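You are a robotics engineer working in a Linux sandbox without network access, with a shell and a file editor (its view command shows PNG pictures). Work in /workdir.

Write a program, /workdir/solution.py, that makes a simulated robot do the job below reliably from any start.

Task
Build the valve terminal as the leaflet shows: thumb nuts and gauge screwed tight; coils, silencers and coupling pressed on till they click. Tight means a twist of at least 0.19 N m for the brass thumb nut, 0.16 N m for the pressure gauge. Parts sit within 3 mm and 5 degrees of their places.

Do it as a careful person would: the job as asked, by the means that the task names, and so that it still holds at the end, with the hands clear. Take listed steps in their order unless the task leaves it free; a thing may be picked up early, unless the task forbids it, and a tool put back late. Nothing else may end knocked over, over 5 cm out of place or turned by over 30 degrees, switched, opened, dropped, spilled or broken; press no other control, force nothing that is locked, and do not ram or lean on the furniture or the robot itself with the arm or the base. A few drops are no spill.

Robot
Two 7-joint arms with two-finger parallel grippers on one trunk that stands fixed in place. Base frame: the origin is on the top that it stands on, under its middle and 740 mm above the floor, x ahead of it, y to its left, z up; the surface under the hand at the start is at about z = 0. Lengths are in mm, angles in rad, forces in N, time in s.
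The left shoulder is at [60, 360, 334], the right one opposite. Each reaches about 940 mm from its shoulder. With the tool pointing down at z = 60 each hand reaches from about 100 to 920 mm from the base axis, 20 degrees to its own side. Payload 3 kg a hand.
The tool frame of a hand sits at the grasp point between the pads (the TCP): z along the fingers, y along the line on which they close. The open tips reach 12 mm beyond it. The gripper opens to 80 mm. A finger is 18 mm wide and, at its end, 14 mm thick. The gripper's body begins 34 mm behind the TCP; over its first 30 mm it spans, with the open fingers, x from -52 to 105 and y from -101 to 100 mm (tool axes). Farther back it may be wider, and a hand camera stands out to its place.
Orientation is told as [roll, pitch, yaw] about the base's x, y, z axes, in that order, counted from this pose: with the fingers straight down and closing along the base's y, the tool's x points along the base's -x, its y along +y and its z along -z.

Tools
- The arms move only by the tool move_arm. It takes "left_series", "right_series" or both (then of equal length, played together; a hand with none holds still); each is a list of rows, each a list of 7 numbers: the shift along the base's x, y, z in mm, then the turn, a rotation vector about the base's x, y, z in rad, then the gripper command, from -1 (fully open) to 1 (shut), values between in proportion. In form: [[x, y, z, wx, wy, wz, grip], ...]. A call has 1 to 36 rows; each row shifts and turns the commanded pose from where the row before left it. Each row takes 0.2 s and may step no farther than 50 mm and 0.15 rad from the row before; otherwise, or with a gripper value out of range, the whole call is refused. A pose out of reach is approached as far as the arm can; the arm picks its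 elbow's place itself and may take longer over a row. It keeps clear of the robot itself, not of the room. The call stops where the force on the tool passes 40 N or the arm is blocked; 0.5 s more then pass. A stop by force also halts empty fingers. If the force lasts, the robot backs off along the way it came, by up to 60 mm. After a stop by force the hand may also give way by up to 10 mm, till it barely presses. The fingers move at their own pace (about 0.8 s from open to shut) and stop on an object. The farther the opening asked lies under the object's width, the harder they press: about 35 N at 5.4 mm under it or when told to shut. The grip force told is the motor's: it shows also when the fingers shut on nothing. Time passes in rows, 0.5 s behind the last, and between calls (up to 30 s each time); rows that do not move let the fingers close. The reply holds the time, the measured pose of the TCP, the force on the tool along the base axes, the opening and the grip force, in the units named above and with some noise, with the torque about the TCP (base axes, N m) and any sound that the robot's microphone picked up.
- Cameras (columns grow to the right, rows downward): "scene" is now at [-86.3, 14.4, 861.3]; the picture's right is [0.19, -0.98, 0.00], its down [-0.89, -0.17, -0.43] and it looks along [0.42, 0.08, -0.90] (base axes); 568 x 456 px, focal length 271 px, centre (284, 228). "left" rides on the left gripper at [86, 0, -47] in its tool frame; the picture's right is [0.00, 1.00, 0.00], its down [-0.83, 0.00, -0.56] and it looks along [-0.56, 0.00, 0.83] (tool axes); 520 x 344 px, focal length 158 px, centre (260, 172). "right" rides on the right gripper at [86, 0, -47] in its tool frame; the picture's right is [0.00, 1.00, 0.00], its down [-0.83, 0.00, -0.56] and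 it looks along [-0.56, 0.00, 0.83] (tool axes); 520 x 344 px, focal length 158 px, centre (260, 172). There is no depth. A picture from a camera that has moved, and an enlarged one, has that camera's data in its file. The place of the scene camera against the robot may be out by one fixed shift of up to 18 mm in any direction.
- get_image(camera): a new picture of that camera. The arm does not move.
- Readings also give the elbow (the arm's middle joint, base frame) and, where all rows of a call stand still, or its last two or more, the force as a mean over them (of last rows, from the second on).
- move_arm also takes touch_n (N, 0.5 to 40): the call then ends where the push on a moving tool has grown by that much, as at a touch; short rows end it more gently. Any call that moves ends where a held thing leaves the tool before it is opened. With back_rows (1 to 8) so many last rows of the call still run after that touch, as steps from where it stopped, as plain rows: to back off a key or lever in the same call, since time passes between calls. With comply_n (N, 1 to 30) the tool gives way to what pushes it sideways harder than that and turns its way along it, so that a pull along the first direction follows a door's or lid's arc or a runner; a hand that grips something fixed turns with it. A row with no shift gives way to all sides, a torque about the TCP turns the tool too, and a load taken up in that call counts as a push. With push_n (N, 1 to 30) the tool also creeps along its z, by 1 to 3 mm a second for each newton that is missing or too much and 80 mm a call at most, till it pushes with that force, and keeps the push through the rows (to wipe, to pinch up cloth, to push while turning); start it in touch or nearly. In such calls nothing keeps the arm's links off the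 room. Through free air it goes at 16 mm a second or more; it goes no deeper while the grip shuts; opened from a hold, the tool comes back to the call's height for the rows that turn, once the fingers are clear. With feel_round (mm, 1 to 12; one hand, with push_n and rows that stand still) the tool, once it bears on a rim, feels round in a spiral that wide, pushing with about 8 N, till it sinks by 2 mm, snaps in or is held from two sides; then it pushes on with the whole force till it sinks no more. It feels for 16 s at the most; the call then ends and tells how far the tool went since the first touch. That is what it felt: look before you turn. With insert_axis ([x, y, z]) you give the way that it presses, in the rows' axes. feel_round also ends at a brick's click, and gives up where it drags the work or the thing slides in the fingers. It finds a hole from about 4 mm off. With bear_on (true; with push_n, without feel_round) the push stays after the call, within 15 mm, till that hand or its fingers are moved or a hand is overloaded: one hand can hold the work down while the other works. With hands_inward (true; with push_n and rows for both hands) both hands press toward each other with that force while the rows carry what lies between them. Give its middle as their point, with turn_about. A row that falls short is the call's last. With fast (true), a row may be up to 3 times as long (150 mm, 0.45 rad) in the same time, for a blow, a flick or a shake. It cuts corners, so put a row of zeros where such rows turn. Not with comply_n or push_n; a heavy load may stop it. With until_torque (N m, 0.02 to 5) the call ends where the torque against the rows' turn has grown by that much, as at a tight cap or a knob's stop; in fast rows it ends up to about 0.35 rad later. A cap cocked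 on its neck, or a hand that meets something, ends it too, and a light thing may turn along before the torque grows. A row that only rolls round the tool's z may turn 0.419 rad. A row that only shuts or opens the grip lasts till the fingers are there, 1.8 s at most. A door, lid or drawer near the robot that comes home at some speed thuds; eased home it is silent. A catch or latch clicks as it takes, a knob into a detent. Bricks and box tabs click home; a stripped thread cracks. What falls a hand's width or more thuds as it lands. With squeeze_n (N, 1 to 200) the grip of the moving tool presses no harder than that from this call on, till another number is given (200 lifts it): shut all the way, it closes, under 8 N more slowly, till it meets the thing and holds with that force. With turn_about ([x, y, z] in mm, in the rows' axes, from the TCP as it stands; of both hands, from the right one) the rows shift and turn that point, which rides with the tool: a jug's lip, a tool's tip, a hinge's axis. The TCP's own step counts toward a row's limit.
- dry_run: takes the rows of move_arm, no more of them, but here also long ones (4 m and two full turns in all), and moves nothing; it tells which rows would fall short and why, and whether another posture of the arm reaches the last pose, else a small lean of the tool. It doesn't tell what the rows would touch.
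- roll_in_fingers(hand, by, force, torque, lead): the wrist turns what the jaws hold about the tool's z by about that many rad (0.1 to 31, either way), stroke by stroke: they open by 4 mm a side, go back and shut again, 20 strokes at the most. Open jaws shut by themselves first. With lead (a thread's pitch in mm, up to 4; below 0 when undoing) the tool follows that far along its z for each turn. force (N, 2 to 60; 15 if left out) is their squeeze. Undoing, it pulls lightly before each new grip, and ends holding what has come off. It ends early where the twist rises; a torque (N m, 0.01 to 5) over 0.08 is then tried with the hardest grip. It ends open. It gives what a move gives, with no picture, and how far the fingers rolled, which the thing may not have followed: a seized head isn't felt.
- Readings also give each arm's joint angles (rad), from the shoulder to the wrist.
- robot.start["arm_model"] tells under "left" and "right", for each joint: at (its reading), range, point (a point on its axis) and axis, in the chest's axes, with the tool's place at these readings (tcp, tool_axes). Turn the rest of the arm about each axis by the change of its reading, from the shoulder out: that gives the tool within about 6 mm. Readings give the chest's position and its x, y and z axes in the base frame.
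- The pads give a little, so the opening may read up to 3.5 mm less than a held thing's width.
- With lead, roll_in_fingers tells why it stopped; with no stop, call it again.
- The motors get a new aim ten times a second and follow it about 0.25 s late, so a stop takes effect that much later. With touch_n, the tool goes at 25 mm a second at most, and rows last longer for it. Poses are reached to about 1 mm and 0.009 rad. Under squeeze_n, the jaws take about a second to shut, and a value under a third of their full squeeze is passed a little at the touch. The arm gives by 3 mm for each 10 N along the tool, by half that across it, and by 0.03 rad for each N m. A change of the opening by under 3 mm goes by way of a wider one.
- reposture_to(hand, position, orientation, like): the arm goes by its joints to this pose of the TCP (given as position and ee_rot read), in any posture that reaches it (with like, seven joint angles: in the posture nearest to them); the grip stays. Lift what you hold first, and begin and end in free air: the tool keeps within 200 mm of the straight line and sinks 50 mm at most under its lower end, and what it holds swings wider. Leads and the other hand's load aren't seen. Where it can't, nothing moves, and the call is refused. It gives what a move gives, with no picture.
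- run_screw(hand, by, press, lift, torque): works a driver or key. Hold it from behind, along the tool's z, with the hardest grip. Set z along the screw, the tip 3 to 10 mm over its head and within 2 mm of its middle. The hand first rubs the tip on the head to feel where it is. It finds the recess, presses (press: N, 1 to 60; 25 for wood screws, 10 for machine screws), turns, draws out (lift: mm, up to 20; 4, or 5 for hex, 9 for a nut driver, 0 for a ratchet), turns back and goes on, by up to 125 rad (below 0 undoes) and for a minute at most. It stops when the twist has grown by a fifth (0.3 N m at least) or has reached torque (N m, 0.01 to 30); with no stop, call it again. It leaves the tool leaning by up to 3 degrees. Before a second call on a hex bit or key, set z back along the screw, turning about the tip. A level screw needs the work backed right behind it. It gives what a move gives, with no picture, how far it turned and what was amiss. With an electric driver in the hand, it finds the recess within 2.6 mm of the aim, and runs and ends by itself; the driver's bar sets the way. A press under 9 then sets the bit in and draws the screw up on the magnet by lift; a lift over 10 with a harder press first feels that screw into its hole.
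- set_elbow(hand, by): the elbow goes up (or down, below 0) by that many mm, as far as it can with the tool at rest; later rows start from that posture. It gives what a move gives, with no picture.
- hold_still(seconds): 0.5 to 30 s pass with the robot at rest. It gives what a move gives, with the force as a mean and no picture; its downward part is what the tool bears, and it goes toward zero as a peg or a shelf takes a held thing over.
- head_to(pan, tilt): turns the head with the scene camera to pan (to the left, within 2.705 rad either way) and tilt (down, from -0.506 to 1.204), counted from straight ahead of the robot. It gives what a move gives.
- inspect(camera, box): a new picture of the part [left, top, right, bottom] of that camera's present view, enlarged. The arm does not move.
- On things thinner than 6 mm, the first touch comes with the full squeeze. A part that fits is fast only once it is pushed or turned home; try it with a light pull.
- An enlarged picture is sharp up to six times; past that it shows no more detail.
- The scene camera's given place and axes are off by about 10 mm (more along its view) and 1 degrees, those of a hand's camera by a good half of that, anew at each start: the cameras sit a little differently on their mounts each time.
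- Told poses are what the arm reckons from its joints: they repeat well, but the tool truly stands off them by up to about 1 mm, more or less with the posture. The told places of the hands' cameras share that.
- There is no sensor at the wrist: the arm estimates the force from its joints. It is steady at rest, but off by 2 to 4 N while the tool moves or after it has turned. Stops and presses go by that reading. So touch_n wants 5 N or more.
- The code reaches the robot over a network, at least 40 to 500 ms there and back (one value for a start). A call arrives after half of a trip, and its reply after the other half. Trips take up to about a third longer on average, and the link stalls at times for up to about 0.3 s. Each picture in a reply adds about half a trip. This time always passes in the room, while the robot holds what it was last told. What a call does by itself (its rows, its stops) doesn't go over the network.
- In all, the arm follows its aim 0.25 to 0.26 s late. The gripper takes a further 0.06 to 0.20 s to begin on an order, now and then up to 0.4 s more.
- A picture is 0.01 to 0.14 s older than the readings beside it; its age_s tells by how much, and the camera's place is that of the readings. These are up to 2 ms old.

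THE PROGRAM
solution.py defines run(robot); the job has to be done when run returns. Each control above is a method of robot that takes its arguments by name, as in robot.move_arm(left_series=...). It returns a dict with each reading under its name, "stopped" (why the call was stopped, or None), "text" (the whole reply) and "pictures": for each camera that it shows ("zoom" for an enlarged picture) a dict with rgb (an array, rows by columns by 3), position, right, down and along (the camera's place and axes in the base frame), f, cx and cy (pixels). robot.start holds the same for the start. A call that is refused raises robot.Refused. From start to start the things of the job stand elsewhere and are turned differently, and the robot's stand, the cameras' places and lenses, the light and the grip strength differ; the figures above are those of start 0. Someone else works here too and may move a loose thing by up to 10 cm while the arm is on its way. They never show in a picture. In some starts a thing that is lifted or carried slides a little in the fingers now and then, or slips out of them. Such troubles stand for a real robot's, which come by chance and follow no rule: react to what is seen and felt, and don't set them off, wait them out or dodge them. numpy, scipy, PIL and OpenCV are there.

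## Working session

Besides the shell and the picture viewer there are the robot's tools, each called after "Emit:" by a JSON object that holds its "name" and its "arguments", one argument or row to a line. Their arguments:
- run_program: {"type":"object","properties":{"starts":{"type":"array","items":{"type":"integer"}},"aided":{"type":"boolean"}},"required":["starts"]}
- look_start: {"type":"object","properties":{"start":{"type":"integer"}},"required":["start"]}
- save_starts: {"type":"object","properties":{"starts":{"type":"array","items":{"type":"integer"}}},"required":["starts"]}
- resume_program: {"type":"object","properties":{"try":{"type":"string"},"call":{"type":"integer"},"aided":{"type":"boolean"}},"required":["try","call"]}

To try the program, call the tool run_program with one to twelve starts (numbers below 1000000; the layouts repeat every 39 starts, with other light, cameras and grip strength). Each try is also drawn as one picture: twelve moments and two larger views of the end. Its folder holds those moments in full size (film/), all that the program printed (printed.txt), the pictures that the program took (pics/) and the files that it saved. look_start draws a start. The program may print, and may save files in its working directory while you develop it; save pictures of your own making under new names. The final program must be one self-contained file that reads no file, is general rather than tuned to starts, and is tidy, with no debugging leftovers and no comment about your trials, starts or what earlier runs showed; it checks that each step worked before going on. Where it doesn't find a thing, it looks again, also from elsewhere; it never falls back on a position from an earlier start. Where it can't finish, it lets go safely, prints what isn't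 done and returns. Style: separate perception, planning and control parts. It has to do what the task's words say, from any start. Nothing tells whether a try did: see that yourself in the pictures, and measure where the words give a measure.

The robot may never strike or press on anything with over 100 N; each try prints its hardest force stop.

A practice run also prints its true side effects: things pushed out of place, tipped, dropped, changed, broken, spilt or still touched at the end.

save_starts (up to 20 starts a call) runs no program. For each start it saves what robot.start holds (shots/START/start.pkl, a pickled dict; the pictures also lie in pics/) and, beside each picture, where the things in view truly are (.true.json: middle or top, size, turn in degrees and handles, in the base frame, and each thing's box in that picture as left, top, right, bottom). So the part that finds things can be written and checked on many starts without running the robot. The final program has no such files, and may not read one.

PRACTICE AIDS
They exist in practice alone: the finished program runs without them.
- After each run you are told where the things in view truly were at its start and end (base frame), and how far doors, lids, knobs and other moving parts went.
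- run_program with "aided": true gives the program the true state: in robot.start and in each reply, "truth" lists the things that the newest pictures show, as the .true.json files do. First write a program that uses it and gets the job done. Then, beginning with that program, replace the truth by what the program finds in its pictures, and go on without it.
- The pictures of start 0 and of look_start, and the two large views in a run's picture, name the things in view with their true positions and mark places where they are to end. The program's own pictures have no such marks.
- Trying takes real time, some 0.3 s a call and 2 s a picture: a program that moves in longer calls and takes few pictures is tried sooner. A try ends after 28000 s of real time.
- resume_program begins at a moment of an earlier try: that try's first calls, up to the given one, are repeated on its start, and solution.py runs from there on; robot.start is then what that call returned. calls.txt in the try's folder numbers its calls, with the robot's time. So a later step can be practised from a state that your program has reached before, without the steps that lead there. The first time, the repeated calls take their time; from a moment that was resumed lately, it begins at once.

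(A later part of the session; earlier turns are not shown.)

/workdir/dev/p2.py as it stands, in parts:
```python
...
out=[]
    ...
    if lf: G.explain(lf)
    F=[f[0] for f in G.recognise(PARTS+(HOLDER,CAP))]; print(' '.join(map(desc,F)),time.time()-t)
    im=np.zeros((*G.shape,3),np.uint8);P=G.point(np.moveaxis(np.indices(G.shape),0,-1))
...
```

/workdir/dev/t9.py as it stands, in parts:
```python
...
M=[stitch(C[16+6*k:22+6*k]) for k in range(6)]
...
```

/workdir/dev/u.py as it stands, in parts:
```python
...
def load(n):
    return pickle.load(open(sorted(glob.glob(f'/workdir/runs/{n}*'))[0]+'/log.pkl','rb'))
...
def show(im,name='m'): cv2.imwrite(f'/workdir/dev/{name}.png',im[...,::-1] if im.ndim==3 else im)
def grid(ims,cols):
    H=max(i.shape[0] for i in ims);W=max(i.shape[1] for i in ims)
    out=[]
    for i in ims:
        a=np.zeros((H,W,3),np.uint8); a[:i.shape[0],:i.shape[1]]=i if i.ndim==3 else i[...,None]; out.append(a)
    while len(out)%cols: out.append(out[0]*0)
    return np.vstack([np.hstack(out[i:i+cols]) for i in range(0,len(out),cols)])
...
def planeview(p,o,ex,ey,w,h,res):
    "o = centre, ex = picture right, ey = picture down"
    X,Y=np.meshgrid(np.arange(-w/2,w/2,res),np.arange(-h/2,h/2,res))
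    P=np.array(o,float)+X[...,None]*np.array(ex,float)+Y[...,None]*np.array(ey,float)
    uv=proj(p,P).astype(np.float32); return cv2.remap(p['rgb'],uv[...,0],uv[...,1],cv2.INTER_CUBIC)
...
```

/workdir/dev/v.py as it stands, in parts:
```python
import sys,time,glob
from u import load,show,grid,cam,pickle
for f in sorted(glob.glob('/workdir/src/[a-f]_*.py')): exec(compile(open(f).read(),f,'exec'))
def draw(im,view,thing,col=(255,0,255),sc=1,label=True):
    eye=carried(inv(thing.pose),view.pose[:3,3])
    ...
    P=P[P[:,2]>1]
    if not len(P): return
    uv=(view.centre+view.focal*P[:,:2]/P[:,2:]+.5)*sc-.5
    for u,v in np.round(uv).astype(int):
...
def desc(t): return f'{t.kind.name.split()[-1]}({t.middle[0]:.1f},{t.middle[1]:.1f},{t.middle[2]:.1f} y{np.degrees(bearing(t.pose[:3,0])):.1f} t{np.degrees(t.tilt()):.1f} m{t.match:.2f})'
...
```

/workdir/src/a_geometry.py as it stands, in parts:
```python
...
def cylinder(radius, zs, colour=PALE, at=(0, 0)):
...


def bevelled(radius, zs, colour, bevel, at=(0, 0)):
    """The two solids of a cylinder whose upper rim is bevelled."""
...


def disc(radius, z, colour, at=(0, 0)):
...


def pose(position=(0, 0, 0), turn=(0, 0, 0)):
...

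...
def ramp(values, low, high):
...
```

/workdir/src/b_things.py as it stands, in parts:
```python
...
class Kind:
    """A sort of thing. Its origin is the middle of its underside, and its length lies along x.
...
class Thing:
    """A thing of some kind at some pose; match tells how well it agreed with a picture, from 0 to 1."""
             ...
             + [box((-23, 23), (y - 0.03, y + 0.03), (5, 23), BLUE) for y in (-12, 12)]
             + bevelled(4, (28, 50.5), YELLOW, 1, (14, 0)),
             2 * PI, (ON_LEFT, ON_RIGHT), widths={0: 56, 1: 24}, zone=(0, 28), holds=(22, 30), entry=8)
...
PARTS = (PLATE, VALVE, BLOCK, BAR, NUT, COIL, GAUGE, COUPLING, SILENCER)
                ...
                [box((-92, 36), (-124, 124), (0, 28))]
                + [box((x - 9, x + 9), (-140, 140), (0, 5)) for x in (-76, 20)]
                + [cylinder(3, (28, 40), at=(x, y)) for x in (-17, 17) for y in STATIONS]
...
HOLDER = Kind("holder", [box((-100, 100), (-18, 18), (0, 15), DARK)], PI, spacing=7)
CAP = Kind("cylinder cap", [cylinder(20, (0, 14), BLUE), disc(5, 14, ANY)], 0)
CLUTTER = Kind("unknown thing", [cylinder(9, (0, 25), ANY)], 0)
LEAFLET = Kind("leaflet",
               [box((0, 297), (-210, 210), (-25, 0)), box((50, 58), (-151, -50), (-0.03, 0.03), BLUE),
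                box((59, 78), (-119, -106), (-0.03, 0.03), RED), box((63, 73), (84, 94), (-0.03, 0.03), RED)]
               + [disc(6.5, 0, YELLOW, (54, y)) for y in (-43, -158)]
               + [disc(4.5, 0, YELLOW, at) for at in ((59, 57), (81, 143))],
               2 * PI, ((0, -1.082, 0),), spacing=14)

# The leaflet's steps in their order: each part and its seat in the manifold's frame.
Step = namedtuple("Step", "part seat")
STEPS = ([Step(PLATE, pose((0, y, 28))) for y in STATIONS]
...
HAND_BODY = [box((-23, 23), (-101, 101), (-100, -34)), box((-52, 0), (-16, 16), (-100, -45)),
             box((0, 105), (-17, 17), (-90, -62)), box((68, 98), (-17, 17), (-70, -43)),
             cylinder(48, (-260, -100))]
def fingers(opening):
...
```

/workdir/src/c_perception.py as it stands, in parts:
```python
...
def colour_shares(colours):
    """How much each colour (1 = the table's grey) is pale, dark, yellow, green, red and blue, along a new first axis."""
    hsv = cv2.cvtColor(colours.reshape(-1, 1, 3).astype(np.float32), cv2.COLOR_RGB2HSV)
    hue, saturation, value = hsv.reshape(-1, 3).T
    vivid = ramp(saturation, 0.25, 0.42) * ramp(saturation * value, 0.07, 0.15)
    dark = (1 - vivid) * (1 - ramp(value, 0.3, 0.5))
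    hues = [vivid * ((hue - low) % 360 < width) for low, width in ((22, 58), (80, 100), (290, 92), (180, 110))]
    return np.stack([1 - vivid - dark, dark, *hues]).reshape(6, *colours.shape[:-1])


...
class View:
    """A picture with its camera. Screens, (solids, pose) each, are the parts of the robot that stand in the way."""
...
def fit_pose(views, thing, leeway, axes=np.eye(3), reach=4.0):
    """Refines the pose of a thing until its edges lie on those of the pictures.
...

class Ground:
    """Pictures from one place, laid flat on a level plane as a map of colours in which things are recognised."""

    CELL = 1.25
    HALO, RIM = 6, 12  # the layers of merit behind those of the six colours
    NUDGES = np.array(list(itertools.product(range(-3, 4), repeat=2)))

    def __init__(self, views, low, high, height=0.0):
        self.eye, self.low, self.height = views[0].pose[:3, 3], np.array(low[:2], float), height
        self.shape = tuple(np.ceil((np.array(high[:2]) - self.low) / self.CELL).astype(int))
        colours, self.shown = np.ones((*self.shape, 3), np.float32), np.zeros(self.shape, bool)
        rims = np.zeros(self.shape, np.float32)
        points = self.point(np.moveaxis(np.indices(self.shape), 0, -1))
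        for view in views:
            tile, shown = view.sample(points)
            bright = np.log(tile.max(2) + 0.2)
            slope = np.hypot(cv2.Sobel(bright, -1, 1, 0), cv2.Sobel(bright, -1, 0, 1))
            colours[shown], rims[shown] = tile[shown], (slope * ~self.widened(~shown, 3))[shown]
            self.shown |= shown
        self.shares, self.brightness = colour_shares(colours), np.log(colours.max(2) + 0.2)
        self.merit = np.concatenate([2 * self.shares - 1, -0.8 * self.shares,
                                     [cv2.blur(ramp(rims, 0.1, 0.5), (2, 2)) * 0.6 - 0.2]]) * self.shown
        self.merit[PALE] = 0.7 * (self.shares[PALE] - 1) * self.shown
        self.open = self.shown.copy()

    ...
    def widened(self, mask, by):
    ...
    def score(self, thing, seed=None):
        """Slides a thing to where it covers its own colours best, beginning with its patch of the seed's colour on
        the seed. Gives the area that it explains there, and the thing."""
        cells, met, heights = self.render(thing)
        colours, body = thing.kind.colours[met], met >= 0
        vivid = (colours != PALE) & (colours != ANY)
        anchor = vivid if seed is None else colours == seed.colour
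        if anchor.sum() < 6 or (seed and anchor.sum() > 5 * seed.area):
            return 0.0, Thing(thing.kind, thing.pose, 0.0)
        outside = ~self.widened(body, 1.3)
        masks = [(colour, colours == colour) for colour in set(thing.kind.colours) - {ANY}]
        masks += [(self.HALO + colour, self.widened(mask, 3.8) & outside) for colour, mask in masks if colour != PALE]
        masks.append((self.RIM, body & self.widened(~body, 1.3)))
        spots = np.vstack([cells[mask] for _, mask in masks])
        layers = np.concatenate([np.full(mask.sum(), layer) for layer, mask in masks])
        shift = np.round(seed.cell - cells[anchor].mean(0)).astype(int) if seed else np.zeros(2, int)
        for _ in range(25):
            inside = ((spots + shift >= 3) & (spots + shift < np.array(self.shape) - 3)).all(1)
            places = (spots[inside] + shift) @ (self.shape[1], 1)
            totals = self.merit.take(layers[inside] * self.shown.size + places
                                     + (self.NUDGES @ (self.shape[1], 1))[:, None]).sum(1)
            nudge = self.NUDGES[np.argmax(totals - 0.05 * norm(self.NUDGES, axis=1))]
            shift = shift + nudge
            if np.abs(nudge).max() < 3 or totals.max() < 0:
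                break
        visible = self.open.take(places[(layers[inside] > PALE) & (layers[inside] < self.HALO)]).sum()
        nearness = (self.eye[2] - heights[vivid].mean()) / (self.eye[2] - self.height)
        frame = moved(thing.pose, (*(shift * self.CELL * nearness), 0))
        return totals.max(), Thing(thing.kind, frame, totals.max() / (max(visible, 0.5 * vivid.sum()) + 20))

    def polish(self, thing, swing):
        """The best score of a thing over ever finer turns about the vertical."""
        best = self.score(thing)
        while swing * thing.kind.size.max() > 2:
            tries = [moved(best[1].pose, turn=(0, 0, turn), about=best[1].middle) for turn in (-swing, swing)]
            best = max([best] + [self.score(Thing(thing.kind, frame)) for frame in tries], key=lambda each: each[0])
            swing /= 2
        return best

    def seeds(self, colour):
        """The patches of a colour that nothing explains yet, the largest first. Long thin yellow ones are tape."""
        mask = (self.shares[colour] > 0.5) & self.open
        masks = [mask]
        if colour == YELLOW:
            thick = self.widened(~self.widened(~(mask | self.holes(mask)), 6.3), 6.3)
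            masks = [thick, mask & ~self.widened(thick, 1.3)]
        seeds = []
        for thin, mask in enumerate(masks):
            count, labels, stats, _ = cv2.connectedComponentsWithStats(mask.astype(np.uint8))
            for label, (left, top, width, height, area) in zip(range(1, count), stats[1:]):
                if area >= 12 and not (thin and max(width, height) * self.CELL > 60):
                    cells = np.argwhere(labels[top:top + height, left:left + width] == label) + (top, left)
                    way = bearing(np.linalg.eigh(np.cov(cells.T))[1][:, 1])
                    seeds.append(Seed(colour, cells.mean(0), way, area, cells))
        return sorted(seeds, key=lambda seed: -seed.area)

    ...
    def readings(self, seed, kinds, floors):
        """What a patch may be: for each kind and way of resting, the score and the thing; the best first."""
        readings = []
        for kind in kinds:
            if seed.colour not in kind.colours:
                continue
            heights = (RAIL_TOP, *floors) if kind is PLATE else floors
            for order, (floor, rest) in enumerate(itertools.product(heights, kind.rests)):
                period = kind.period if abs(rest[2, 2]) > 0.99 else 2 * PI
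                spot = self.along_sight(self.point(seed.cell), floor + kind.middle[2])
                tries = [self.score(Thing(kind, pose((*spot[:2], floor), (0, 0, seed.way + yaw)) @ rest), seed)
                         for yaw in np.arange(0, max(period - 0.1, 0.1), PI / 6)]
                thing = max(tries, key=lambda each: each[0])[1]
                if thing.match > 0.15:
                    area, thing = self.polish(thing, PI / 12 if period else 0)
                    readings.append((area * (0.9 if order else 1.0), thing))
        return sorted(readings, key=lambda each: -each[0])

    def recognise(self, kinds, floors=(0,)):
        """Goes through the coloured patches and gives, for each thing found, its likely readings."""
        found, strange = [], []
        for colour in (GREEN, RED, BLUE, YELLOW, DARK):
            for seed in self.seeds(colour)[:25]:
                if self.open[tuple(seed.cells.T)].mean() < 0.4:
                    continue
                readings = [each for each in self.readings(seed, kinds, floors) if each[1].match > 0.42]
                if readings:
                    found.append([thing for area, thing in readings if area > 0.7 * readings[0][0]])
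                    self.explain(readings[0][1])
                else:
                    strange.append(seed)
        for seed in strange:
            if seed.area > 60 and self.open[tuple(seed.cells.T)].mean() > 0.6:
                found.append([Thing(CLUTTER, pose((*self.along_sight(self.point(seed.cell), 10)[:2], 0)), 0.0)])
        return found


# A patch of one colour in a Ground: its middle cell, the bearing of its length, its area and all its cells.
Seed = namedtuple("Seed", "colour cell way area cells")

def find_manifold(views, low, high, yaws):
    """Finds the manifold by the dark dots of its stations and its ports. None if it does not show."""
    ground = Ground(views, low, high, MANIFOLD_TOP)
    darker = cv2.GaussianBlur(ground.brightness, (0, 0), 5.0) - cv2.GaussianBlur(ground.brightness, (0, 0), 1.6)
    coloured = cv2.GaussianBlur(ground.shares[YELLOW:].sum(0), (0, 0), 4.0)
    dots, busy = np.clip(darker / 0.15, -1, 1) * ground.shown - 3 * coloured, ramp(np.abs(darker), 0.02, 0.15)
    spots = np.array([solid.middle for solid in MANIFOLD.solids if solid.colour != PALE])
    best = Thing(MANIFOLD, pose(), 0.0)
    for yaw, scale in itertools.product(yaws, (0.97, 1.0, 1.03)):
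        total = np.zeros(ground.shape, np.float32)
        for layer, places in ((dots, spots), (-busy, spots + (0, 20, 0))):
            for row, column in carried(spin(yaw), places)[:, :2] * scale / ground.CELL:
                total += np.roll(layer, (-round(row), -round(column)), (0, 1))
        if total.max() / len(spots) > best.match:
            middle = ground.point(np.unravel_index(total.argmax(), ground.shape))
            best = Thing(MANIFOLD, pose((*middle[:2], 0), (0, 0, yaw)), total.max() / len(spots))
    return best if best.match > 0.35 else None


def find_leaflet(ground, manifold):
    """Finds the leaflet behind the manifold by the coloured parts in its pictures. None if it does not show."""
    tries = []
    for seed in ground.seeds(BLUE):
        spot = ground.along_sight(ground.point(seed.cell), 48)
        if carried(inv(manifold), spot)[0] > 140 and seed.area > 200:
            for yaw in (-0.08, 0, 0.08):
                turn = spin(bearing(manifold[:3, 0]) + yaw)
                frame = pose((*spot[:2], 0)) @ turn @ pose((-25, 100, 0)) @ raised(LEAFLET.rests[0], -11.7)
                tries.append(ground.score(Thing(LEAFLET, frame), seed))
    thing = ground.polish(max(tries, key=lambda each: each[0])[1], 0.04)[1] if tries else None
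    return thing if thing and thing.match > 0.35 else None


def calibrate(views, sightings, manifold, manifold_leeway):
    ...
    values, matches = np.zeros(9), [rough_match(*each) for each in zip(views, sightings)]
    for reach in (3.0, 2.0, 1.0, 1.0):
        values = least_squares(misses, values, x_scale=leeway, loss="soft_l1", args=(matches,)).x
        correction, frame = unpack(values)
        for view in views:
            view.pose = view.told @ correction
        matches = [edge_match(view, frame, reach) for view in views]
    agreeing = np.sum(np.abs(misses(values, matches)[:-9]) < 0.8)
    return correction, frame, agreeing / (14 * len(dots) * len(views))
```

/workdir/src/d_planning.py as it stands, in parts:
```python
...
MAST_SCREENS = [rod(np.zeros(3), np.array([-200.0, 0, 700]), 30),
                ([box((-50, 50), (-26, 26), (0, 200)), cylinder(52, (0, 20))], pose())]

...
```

View /workdir/dev/m.png

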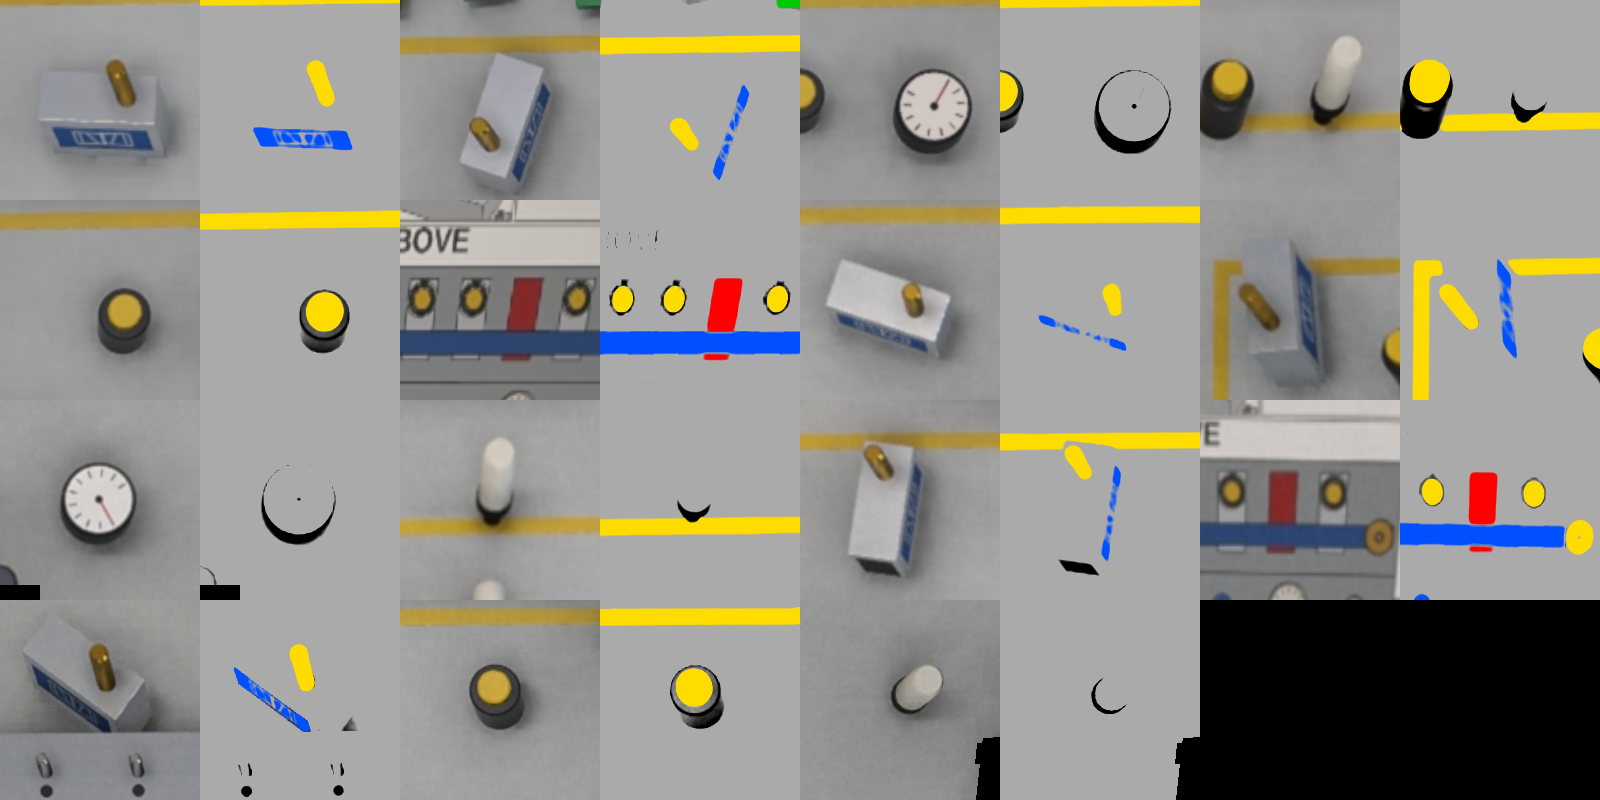

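```bash
cd /workdir/src && python3 - <<'E'
s=open('c_perception.py').read()
s=s.replace("ramp(value, 0.3, 0.5)","ramp(value, 0.38, 0.6)")
s=s.replace("2 * self.shares - 1, -0.8","1.6 * self.shares - 0.6, -0.8")
s=s.replace("""        masks = [(colour, colours == colour) for colour in set(thing.kind.colours) - {ANY}]
        masks += [(self.HALO + colour, self.widened(mask, 3.8) & outside) for colour, mask in masks if colour != PALE]
        masks.append((self.RIM, body & self.widened(~body, 1.3)))
""","""        masks = [(colour, colours == colour) for colour in set(thing.kind.colours) - {PALE, ANY}]
        masks += [(self.HALO + colour, self.widened(mask, 3.8) & outside) for colour, mask in masks]
        masks += [(PALE, (colours == PALE) & ~self.widened(vivid, 1.3)), (self.RIM, body & self.widened(~body, 1.3))]
""")
s=s.replace("(14 * len(dots) * len(views))","(14 * len(dots))")
open('c_perception.py','w').write(s)
s=open('b_things.py').read()
s=s.replace("""             + bevelled(4, (28""","""             + [box((-13.6, 13.6), (y - 0.06, y + 0.06), (8.5, 19.5), ANY) for y in (-12, 12)]
             + bevelled(4, (28""")
open('b_things.py','w').write(s)
E
cd ../dev; cat > t12.py <<'E'
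exec(open('t9.py').read().split("print('holder holes")[0])
import v
a=np.radians(28)
o=B+[183.5,19.5,0]; ex=np.array([6,-426,0.]);ex/=np.linalg.norm(ex); n=np.array([-ex[1],ex[0],0]); up=n*np.sin(a)+[0,0,np.cos(a)]
for k in (0,1):
    im=planeview(M[k],o+up*60,ex,-up,460,120,.5); sh=v.colour_shares(im/170.)
    for c in (v.YELLOW,v.RED,v.BLUE):
        _,_,st,ce=cv2.connectedComponentsWithStats((sh[c]>.5).astype(np.uint8))
        print(k,c,[(120-(t+h)/2,120-t/2,230-(l+w)/2,230-l/2) for l,t,w,h,a in st[1:].tolist() if a>120])
E
python3 t12.py
```

```text
0 2 [(83.5, 89.5, 115.5, 122.0), (76.5, 86.5, 135.0, 146.0), (79.0, 85.5, 98.0, 105.0), (70.5, 76.5, 63.0, 69.5), (66.0, 74.5, -72.5, -64.0), (66.5, 74.5, -96.0, -88.0), (55.0, 65.0, 49.0, 59.5), (47.0, 61.0, -52.5, -39.0)]
0 4 [(58.5, 78.5, -122.0, -109.0), (64.5, 74.0, 77.0, 90.5), (48.5, 61.0, 80.5, 95.5), (47.5, 50.0, -122.0, -109.5)]
0 5 [(49.0, 78.5, 48.5, 146.5), (49.5, 59.0, -125.5, -51.5), (47.5, 53.0, 114.5, 122.0), (21.0, 30.5, -92.5, -83.5)]
1 2 [(83.5, 90.0, 115.5, 123.0), (76.5, 86.5, 135.5, 146.5), (79.5, 85.5, 98.0, 105.5), (70.5, 77.0, 63.0, 70.0), (66.0, 75.5, -72.0, -63.0), (66.0, 75.5, -95.5, -86.5), (66.5, 75.0, -143.0, -134.0), (55.5, 65.5, 49.5, 60.5), (47.5, 61.5, -51.5, -38.5), (48.0, 62.0, -168.0, -154.5)]
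1 4 [(59.0, 78.5, -121.5, -108.0), (65.5, 74.5, 77.5, 90.5), (49.0, 61.5, 81.5, 96.5), (48.0, 50.5, -121.5, -108.5)]
1 5 [(52.0, 84.0, -230.0, -212.5), (49.5, 79.0, 49.5, 147.0), (50.0, 59.5, -154.5, -51.5), (48.0, 54.0, 115.0, 122.5), (21.5, 31.0, -92.0, -82.5)]
```

```bash
cd /workdir/src && python3 - <<'E'
s=open('b_things.py').read()
a=s.index('LEAFLET = Kind'); b=s.index("# The leaflet's steps")
s=s[:a]+'''LEAFLET = Kind("leaflet",
               [box((0, 297), (-212, 212), (-25, 0)), box((50, 59.5), (-154.5, -51.5), (-0.03, 0.03), BLUE)]
               + [box(xs, ys, (-0.03, 0.03), RED) for xs, ys in (((59.5, 78.5), (-121.5, -108.5)),
                                                                 ((66, 73), (79, 89)), ((51, 60), (83, 95)))]
               + [disc(6.7, 0, YELLOW, (54.5, y)) for y in (-45, -161)]
               + [disc(4.6, 0, YELLOW, at) for at in ((60, 55), (81.5, 141), (70.5, -68), (70.5, -91), (70.5, -138.5))],
               2 * PI, ((0, -1.082, 0),), spacing=14)

'''+s[b:]
open('b_things.py','w').write(s)
E
cd ../dev; sed -i "s/print(' '.join(map(desc,F)),time.time()-t)/print(time.time()-t)/" p2.py; python3 p2.py
```

```text
views 0.2565727233886719
manifold(339.5,101.2,40.0 y0.0 t0.0 m1.00) 0.9338738918304443
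[ 11.597 -23.775   1.833] [-0.039 -0.011  0.005] 0.9345238095238095 1.614400863647461
ground 2.411266326904297
None 3.3313865661621094
10.382476329803467
views 0.1753406524658203
manifold(330.8,-111.2,40.0 y0.0 t0.0 m1.00) 0.7028059959411621
[-10.126  -4.113  15.532] [-0.005  0.     0.014] 0.9047619047619048 1.1512386798858643
ground 1.7930934429168701
None 2.350738048553467
10.372990608215332
views 0.22800350189208984
manifold(333.3,54.2,40.0 y1.7 t0.0 m1.00) 0.8954977989196777
[15.148 -8.59  -1.1  ] [-0.015 -0.013  0.008] 0.9166666666666666 1.6038110256195068
ground 2.2863929271698
None 2.8932907581329346
9.110341310501099
views 0.1782534122467041
manifold(344.5,-403.8,40.0 y0.0 t0.0 m0.87) 0.7606711387634277
[10.239 10.903  6.275] [-0.002 -0.008  0.003] 0.9761904761904762 1.3624248504638672
ground 2.09904408454895
None 2.8166632652282715
9.836093425750732
```

View /workdir/dev/m.png

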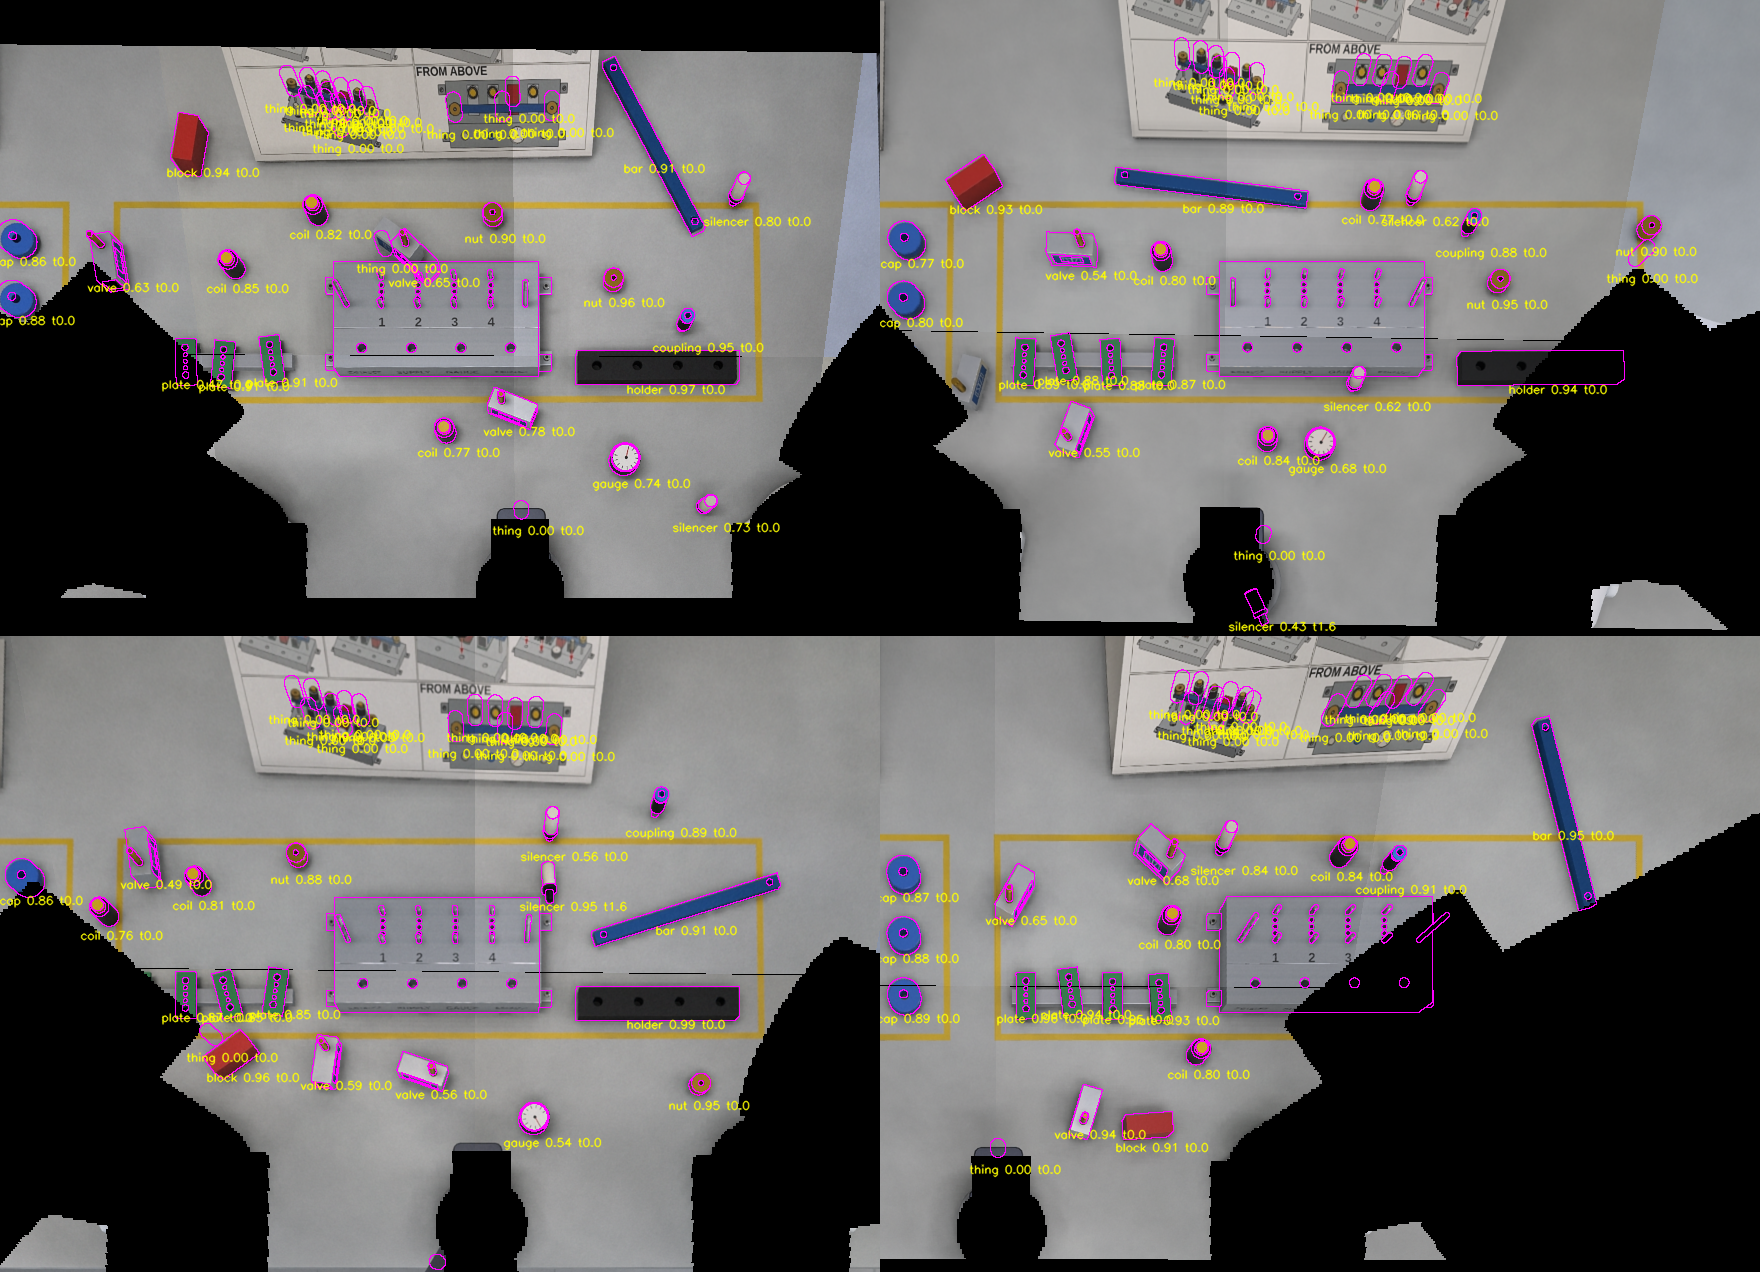

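```bash
cd /workdir/src && python3 - <<'E'
s=open('b_things.py').read()
s=s.replace("(-212, 212), (-25, 0))","(-212, 212), (-25, 0), ANY)")
s=s.replace("for x in (-76, 20)]","for x in (-78, 20)]")
open('b_things.py','w').write(s)
s=open('d_planning.py').read()
s=s.replace("[box((-50, 50), (-26, 26), (0, 200)), cylinder(52, (0, 20))]","[box((-70, 68), (-32, 32), (0, 200)), cylinder(60, (0, 20))]")
open('d_planning.py','w').write(s)
s=open('c_perception.py').read()
s=s.replace("for colour in (GREEN, RED, BLUE, YELLOW, DARK)","for colour in (GREEN, RED, YELLOW, BLUE, DARK)")
s=s.replace("        masks = [mask]\n","        masks = [~self.widened(~self.widened(mask, 2.5), 2.5)]\n")
s=s.replace("""                thing = max(tries, key=lambda each: each[0])[1]
                if thing.match > 0.15:
                    area, thing = self.polish(thing, PI / 12 if period else 0)
                    readings.append((area * (0.9 if order else 1.0), thing))
        return sorted(readings, key=lambda each: -each[0])
""","""                tries = [self.polish(thing, PI / 12 if period else 0)
                         for _, thing in best_first(tries)[:1 if order else 3] if thing.match > 0.2 * bool(order)]
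                readings += [(area * (0.9 if order else 1.0), thing) for area, thing in best_first(tries)[:1]]
        return best_first(readings)
""")
s=s.replace("""            best = max([best] + [self.score(Thing(thing.kind, frame)) for frame in tries], key=lambda each: each[0])
""","""            best = best_first([best] + [self.score(Thing(thing.kind, frame)) for frame in tries])[0]
""")
s=s.replace("max(tries, key=lambda each: each[0])[1], 0.04)","best_first(tries)[0][1], 0.04)")
s=s.replace("""class Ground:""",'''def best_first(scored):
    return sorted(scored, key=lambda each: -each[0])


# A patch of one colour in a Ground: its middle cell, the bearing of its length, its area and all its cells.
Seed = namedtuple("Seed", "colour cell way area cells")


class Ground:''',1)
a=s.rindex("# A patch of one colour in a Ground"); b=s.index("def find_manifold")
s=s[:a]+s[b:]
s=s.replace("(self.RIM, body & self.widened(~body, 1.3))]","\n                  (self.RIM, (colours != ANY) & self.widened(~body, 1.3))]").replace("1.3)), \n","1.3)),\n")
open('c_perception.py','w').write(s)
E
cd ../dev; sed -i "s/; print(time.time()-t)$/; print(' '.join(desc(f) for f in F if f.kind in(VALVE,CLUTTER,BAR)),len(F),time.time()-t)/" p2.py; python3 p2.py | grep -v "^views\|^ground\|^\[\|^manif"; cat > p5.py <<'E'
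from v import *
def tool(p):
    T=pose(p['poses'][p['cam']][0]);T[:3,:3]=p['poses'][p['cam']][1];return T
L=load('009'); C=pose([2.26,-2.35,1.12],[.0055,.0025,.002]); out=[]
for p in L[:16]:
    t=time.time(); v=View(p,C,[(fingers(80)+HAND_BODY[:1],tool(p))])
    d=v.pose[:3,:3]@[260-v.centre[0],172-v.centre[1],v.focal]; c=v.pose[:3,3]-d*v.pose[2,3]/d[2]
    G=Ground([v],c-130,c+130); im=p['rgb'].copy()
    for f in G.recognise(PARTS+(HOLDER,CAP)):
        if f[0].kind in PARTS:
            r=[fit_pose([v],x,(5,5,.2,.003,.003,.2)) for x in f]
            print(p['tag'],[(round(float(a.match),2),desc(b)) for a,b in zip(f,r)]); b=max(r,key=lambda x:x.match); draw(im,v,b); print('   free',desc(fit_pose([v],b,(5,5,5,.1,.1,.2))))
    out.append(im)
show(cv2.resize(grid(out,4),None,fx=.85,fy=.85,interpolation=cv2.INTER_AREA))
E
python3 p5.py
```

```text
('leaflet(616.2,121.0,125.3 y0.3 t62.0 m0.79)', array([180.455,  20.641,   0.039])) 2.316812515258789
valve(398.1,503.7,25.2 y7.3 t0.0 m0.67) valve(422.3,147.8,25.2 y-127.7 t0.0 m0.62) valve(218.2,7.9,25.2 y68.0 t0.0 m0.78) bar(547.3,-167.5,4.0 y-152.1 t0.0 m0.91) 20 5.47283148765564
('leaflet(639.1,-74.4,125.3 y-1.1 t62.0 m0.80)', array([203.364,  27.26 ,   0.039])) 2.096242904663086
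valve(413.1,205.2,25.2 y-92.7 t0.0 m0.54) valve(191.5,201.8,25.2 y159.3 t0.0 m0.55) bar(496.3,34.3,4.0 y82.9 t0.0 m0.89) thing(409.7,-495.3,12.5 y0.0 t0.0 m0.00) thing(248.3,321.9,12.5 y0.0 t0.0 m0.00) 22 4.8667027950286865
('leaflet(636.9,68.7,125.3 y-2.6 t62.0 m0.75)', array([201.239,  22.323,   0.039])) 2.1760201454162598
valve(447.3,412.2,25.2 y-172.0 t0.0 m0.49) valve(195.9,187.0,25.2 y-7.8 t0.0 m0.59) valve(184.7,68.5,25.2 y-108.8 t0.0 m0.56) bar(389.1,-257.0,4.0 y107.5 t0.0 m0.91) thing(230.8,328.9,12.5 y0.0 t0.0 m0.00) 20 5.340867280960083
('leaflet(650.5,-346.6,125.3 y2.3 t62.0 m0.84)', array([214.8  ,  50.191,   0.039])) 1.990325689315796
valve(401.3,-19.6,25.2 y150.8 t0.0 m0.65) valve(134.4,-106.1,25.2 y163.5 t0.0 m0.97) bar(508.5,-702.9,4.0 y-165.8 t0.0 m0.95) valve(451.7,-196.9,25.2 y-132.4 t0.0 m0.68) 17 3.832798719406128
nut [(0.98, 'nut(380.2,-117.6,7.5 y-162.9 t0.0 m0.83)'), (0.97, 'nut(379.6,-117.8,12.1 y15.6 t90.0 m0.76)'), (0.96, 'nut(385.2,-117.0,7.5 y16.1 t180.0 m0.44)')]
   free nut(379.0,-118.0,8.7 y-164.0 t1.0 m0.88)
nut [(0.99, 'nut(380.2,-117.4,7.5 y87.7 t0.0 m0.63)'), (0.99, 'nut(380.2,-117.3,7.5 y-94.5 t180.0 m0.41)'), (0.92, 'nut(379.7,-120.5,12.1 y79.4 t90.0 m0.51)')]
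   free nut(380.1,-118.9,11.0 y87.7 t0.8 m0.98)
coupling [(0.92, 'coupling(322.3,-204.2,17.0 y-164.9 t0.0 m0.83)')]
   free coupling(320.9,-204.7,17.8 y-158.1 t1.8 m0.80)
coupling [(0.54, 'silencer(278.3,-214.4,9.0 y-116.5 t90.0 m0.45)')]
   free silencer(278.8,-215.3,9.4 y-115.8 t88.3 m0.35)
coupling [(0.83, 'coupling(322.8,-204.3,17.0 y115.0 t0.0 m0.92)')]
   free coupling(322.8,-204.3,16.4 y115.0 t0.7 m0.93)
sil [(0.95, 'silencer(483.8,-271.3,22.5 y-178.5 t0.0 m0.90)')]
   free silencer(483.6,-271.4,22.7 y-178.5 t3.0 m0.95)
sil [(0.67, 'silencer(484.2,-271.3,22.5 y152.9 t0.0 m1.00)')]
   free silencer(484.2,-271.1,22.0 y152.8 t0.7 m0.98)
bar [(0.85, 'silencer(483.8,-271.2,22.5 y176.9 t0.0 m0.81)')]
   free silencer(483.5,-271.0,22.9 y176.8 t3.3 m1.00)
gauge [(0.89, 'gauge(151.2,-127.1,16.5 y-144.9 t0.1 m0.82)')]
   free gauge(152.4,-128.3,17.8 y-141.2 t0.5 m0.81)
gauge [(0.47, 'coil(157.8,-135.6,13.1 y51.0 t0.0 m0.21)'), (0.46, 'coil(155.5,-139.5,12.3 y-9.2 t90.0 m0.32)'), (0.44, 'coil(160.7,-138.4,13.1 y-117.8 t180.0 m0.27)'), (0.54, 'coupling(168.2,-145.2,17.0 y57.1 t0.0 m0.11)')]
   free coil(153.4,-137.3,9.1 y23.7 t90.4 m0.33)
gauge [(0.86, 'gauge(151.1,-127.4,16.5 y-144.6 t0.1 m0.86)'), (0.61, 'coil(156.0,-134.1,12.3 y59.2 t90.0 m0.18)')]
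   free gauge(152.6,-128.7,18.1 y-148.2 t0.5 m0.90)
gauge [(0.46, 'coupling(167.6,-141.8,17.0 y56.2 t0.0 m0.14)'), (0.52, 'silencer(161.2,-133.4,9.0 y-74.6 t90.0 m0.14)')]
   free silencer(163.9,-135.1,12.7 y-71.1 t94.1 m0.19)
valve [(0.76, 'valve(217.0,8.7,25.2 y69.2 t0.0 m0.75)')]
   free valve(217.4,8.5,26.3 y67.5 t5.9 m0.66)
valve [(0.93, 'coil(191.2,91.2,13.1 y132.9 t0.0 m0.97)')]
   free coil(191.2,91.2,13.2 y132.9 t1.0 m0.97)
valve [(0.57, 'silencer(297.9,16.4,9.0 y170.4 t90.0 m0.63)')]
   free silencer(298.3,16.8,9.5 y166.5 t90.2 m0.67)
valve [(1.0, 'valve(217.0,8.8,25.3 y68.4 t0.0 m0.82)')]
   free valve(217.1,9.1,24.3 y68.9 t2.3 m0.85)
plate [(0.91, 'plate(280.1,303.4,11.8 y-172.7 t0.1 m0.97)'), (0.97, 'plate(280.9,313.6,2.0 y-172.7 t0.0 m0.68)')]
   free plate(280.1,304.1,11.2 y-172.7 t1.3 m0.97)
plate [(0.92, 'plate(274.1,363.4,11.9 y174.5 t0.0 m0.99)'), (0.94, 'plate(274.3,376.8,2.0 y174.5 t0.0 m0.67)')]
   free plate(274.1,364.2,11.1 y174.7 t1.4 m0.90)
plate [(0.61, 'silencer(271.2,360.6,9.0 y28.6 t90.0 m0.21)'), (0.52, 'valve(263.7,374.8,25.2 y86.9 t0.0 m0.17)')]
   free silencer(270.5,360.3,8.8 y-144.7 t92.3 m0.19)
plate [(0.61, 'silencer(283.4,291.6,9.0 y6.8 t90.0 m0.31)'), (0.44, 'silencer(297.6,291.6,22.5 y-168.5 t0.0 m0.17)')]
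   free silencer(283.0,290.6,10.0 y-178.1 t89.5 m0.31)
plate [(0.5, 'silencer(296.2,354.7,22.5 y-153.0 t0.0 m0.18)')]
   free silencer(296.5,354.4,22.5 y-153.1 t3.9 m0.18)
plate [(0.91, 'plate(274.1,363.3,11.9 y174.5 t0.0 m0.98)'), (0.94, 'plate(274.3,376.7,2.0 y174.4 t0.0 m0.68)')]
   free plate(274.1,364.2,11.1 y174.6 t1.2 m0.92)
plate [(0.92, 'plate(280.1,303.3,11.8 y-172.8 t0.1 m0.97)'), (0.97, 'plate(280.8,313.5,2.0 y-172.8 t0.0 m0.68)')]
   free plate(280.1,304.0,11.1 y-172.7 t1.3 m0.97)
plate [(0.61, 'silencer(270.9,360.7,9.0 y-149.0 t90.0 m0.22)'), (0.51, 'valve(263.7,374.7,25.3 y86.9 t0.0 m0.17)')]
   free silencer(269.6,360.3,9.6 y43.8 t89.4 m0.16)
plate [(0.61, 'silencer(283.4,291.5,9.0 y6.7 t90.0 m0.27)'), (0.43, 'silencer(297.6,290.8,22.5 y-166.8 t0.0 m0.17)')]
   free silencer(283.2,290.1,10.4 y180.0 t89.8 m0.31)
plate [(0.51, 'silencer(294.9,353.8,22.5 y-152.9 t0.0 m0.22)')]
   free silencer(296.4,354.3,21.6 y-151.0 t4.2 m0.18)
coil [(0.93, 'coil(466.9,251.7,13.2 y-148.7 t0.0 m0.96)')]
   free coil(466.2,251.4,14.0 y-148.7 t0.7 m0.94)
coil [(0.83, 'coil(467.2,251.5,13.2 y98.6 t0.0 m0.80)')]
   free coil(467.2,251.2,13.8 y98.6 t0.2 m0.79)
```

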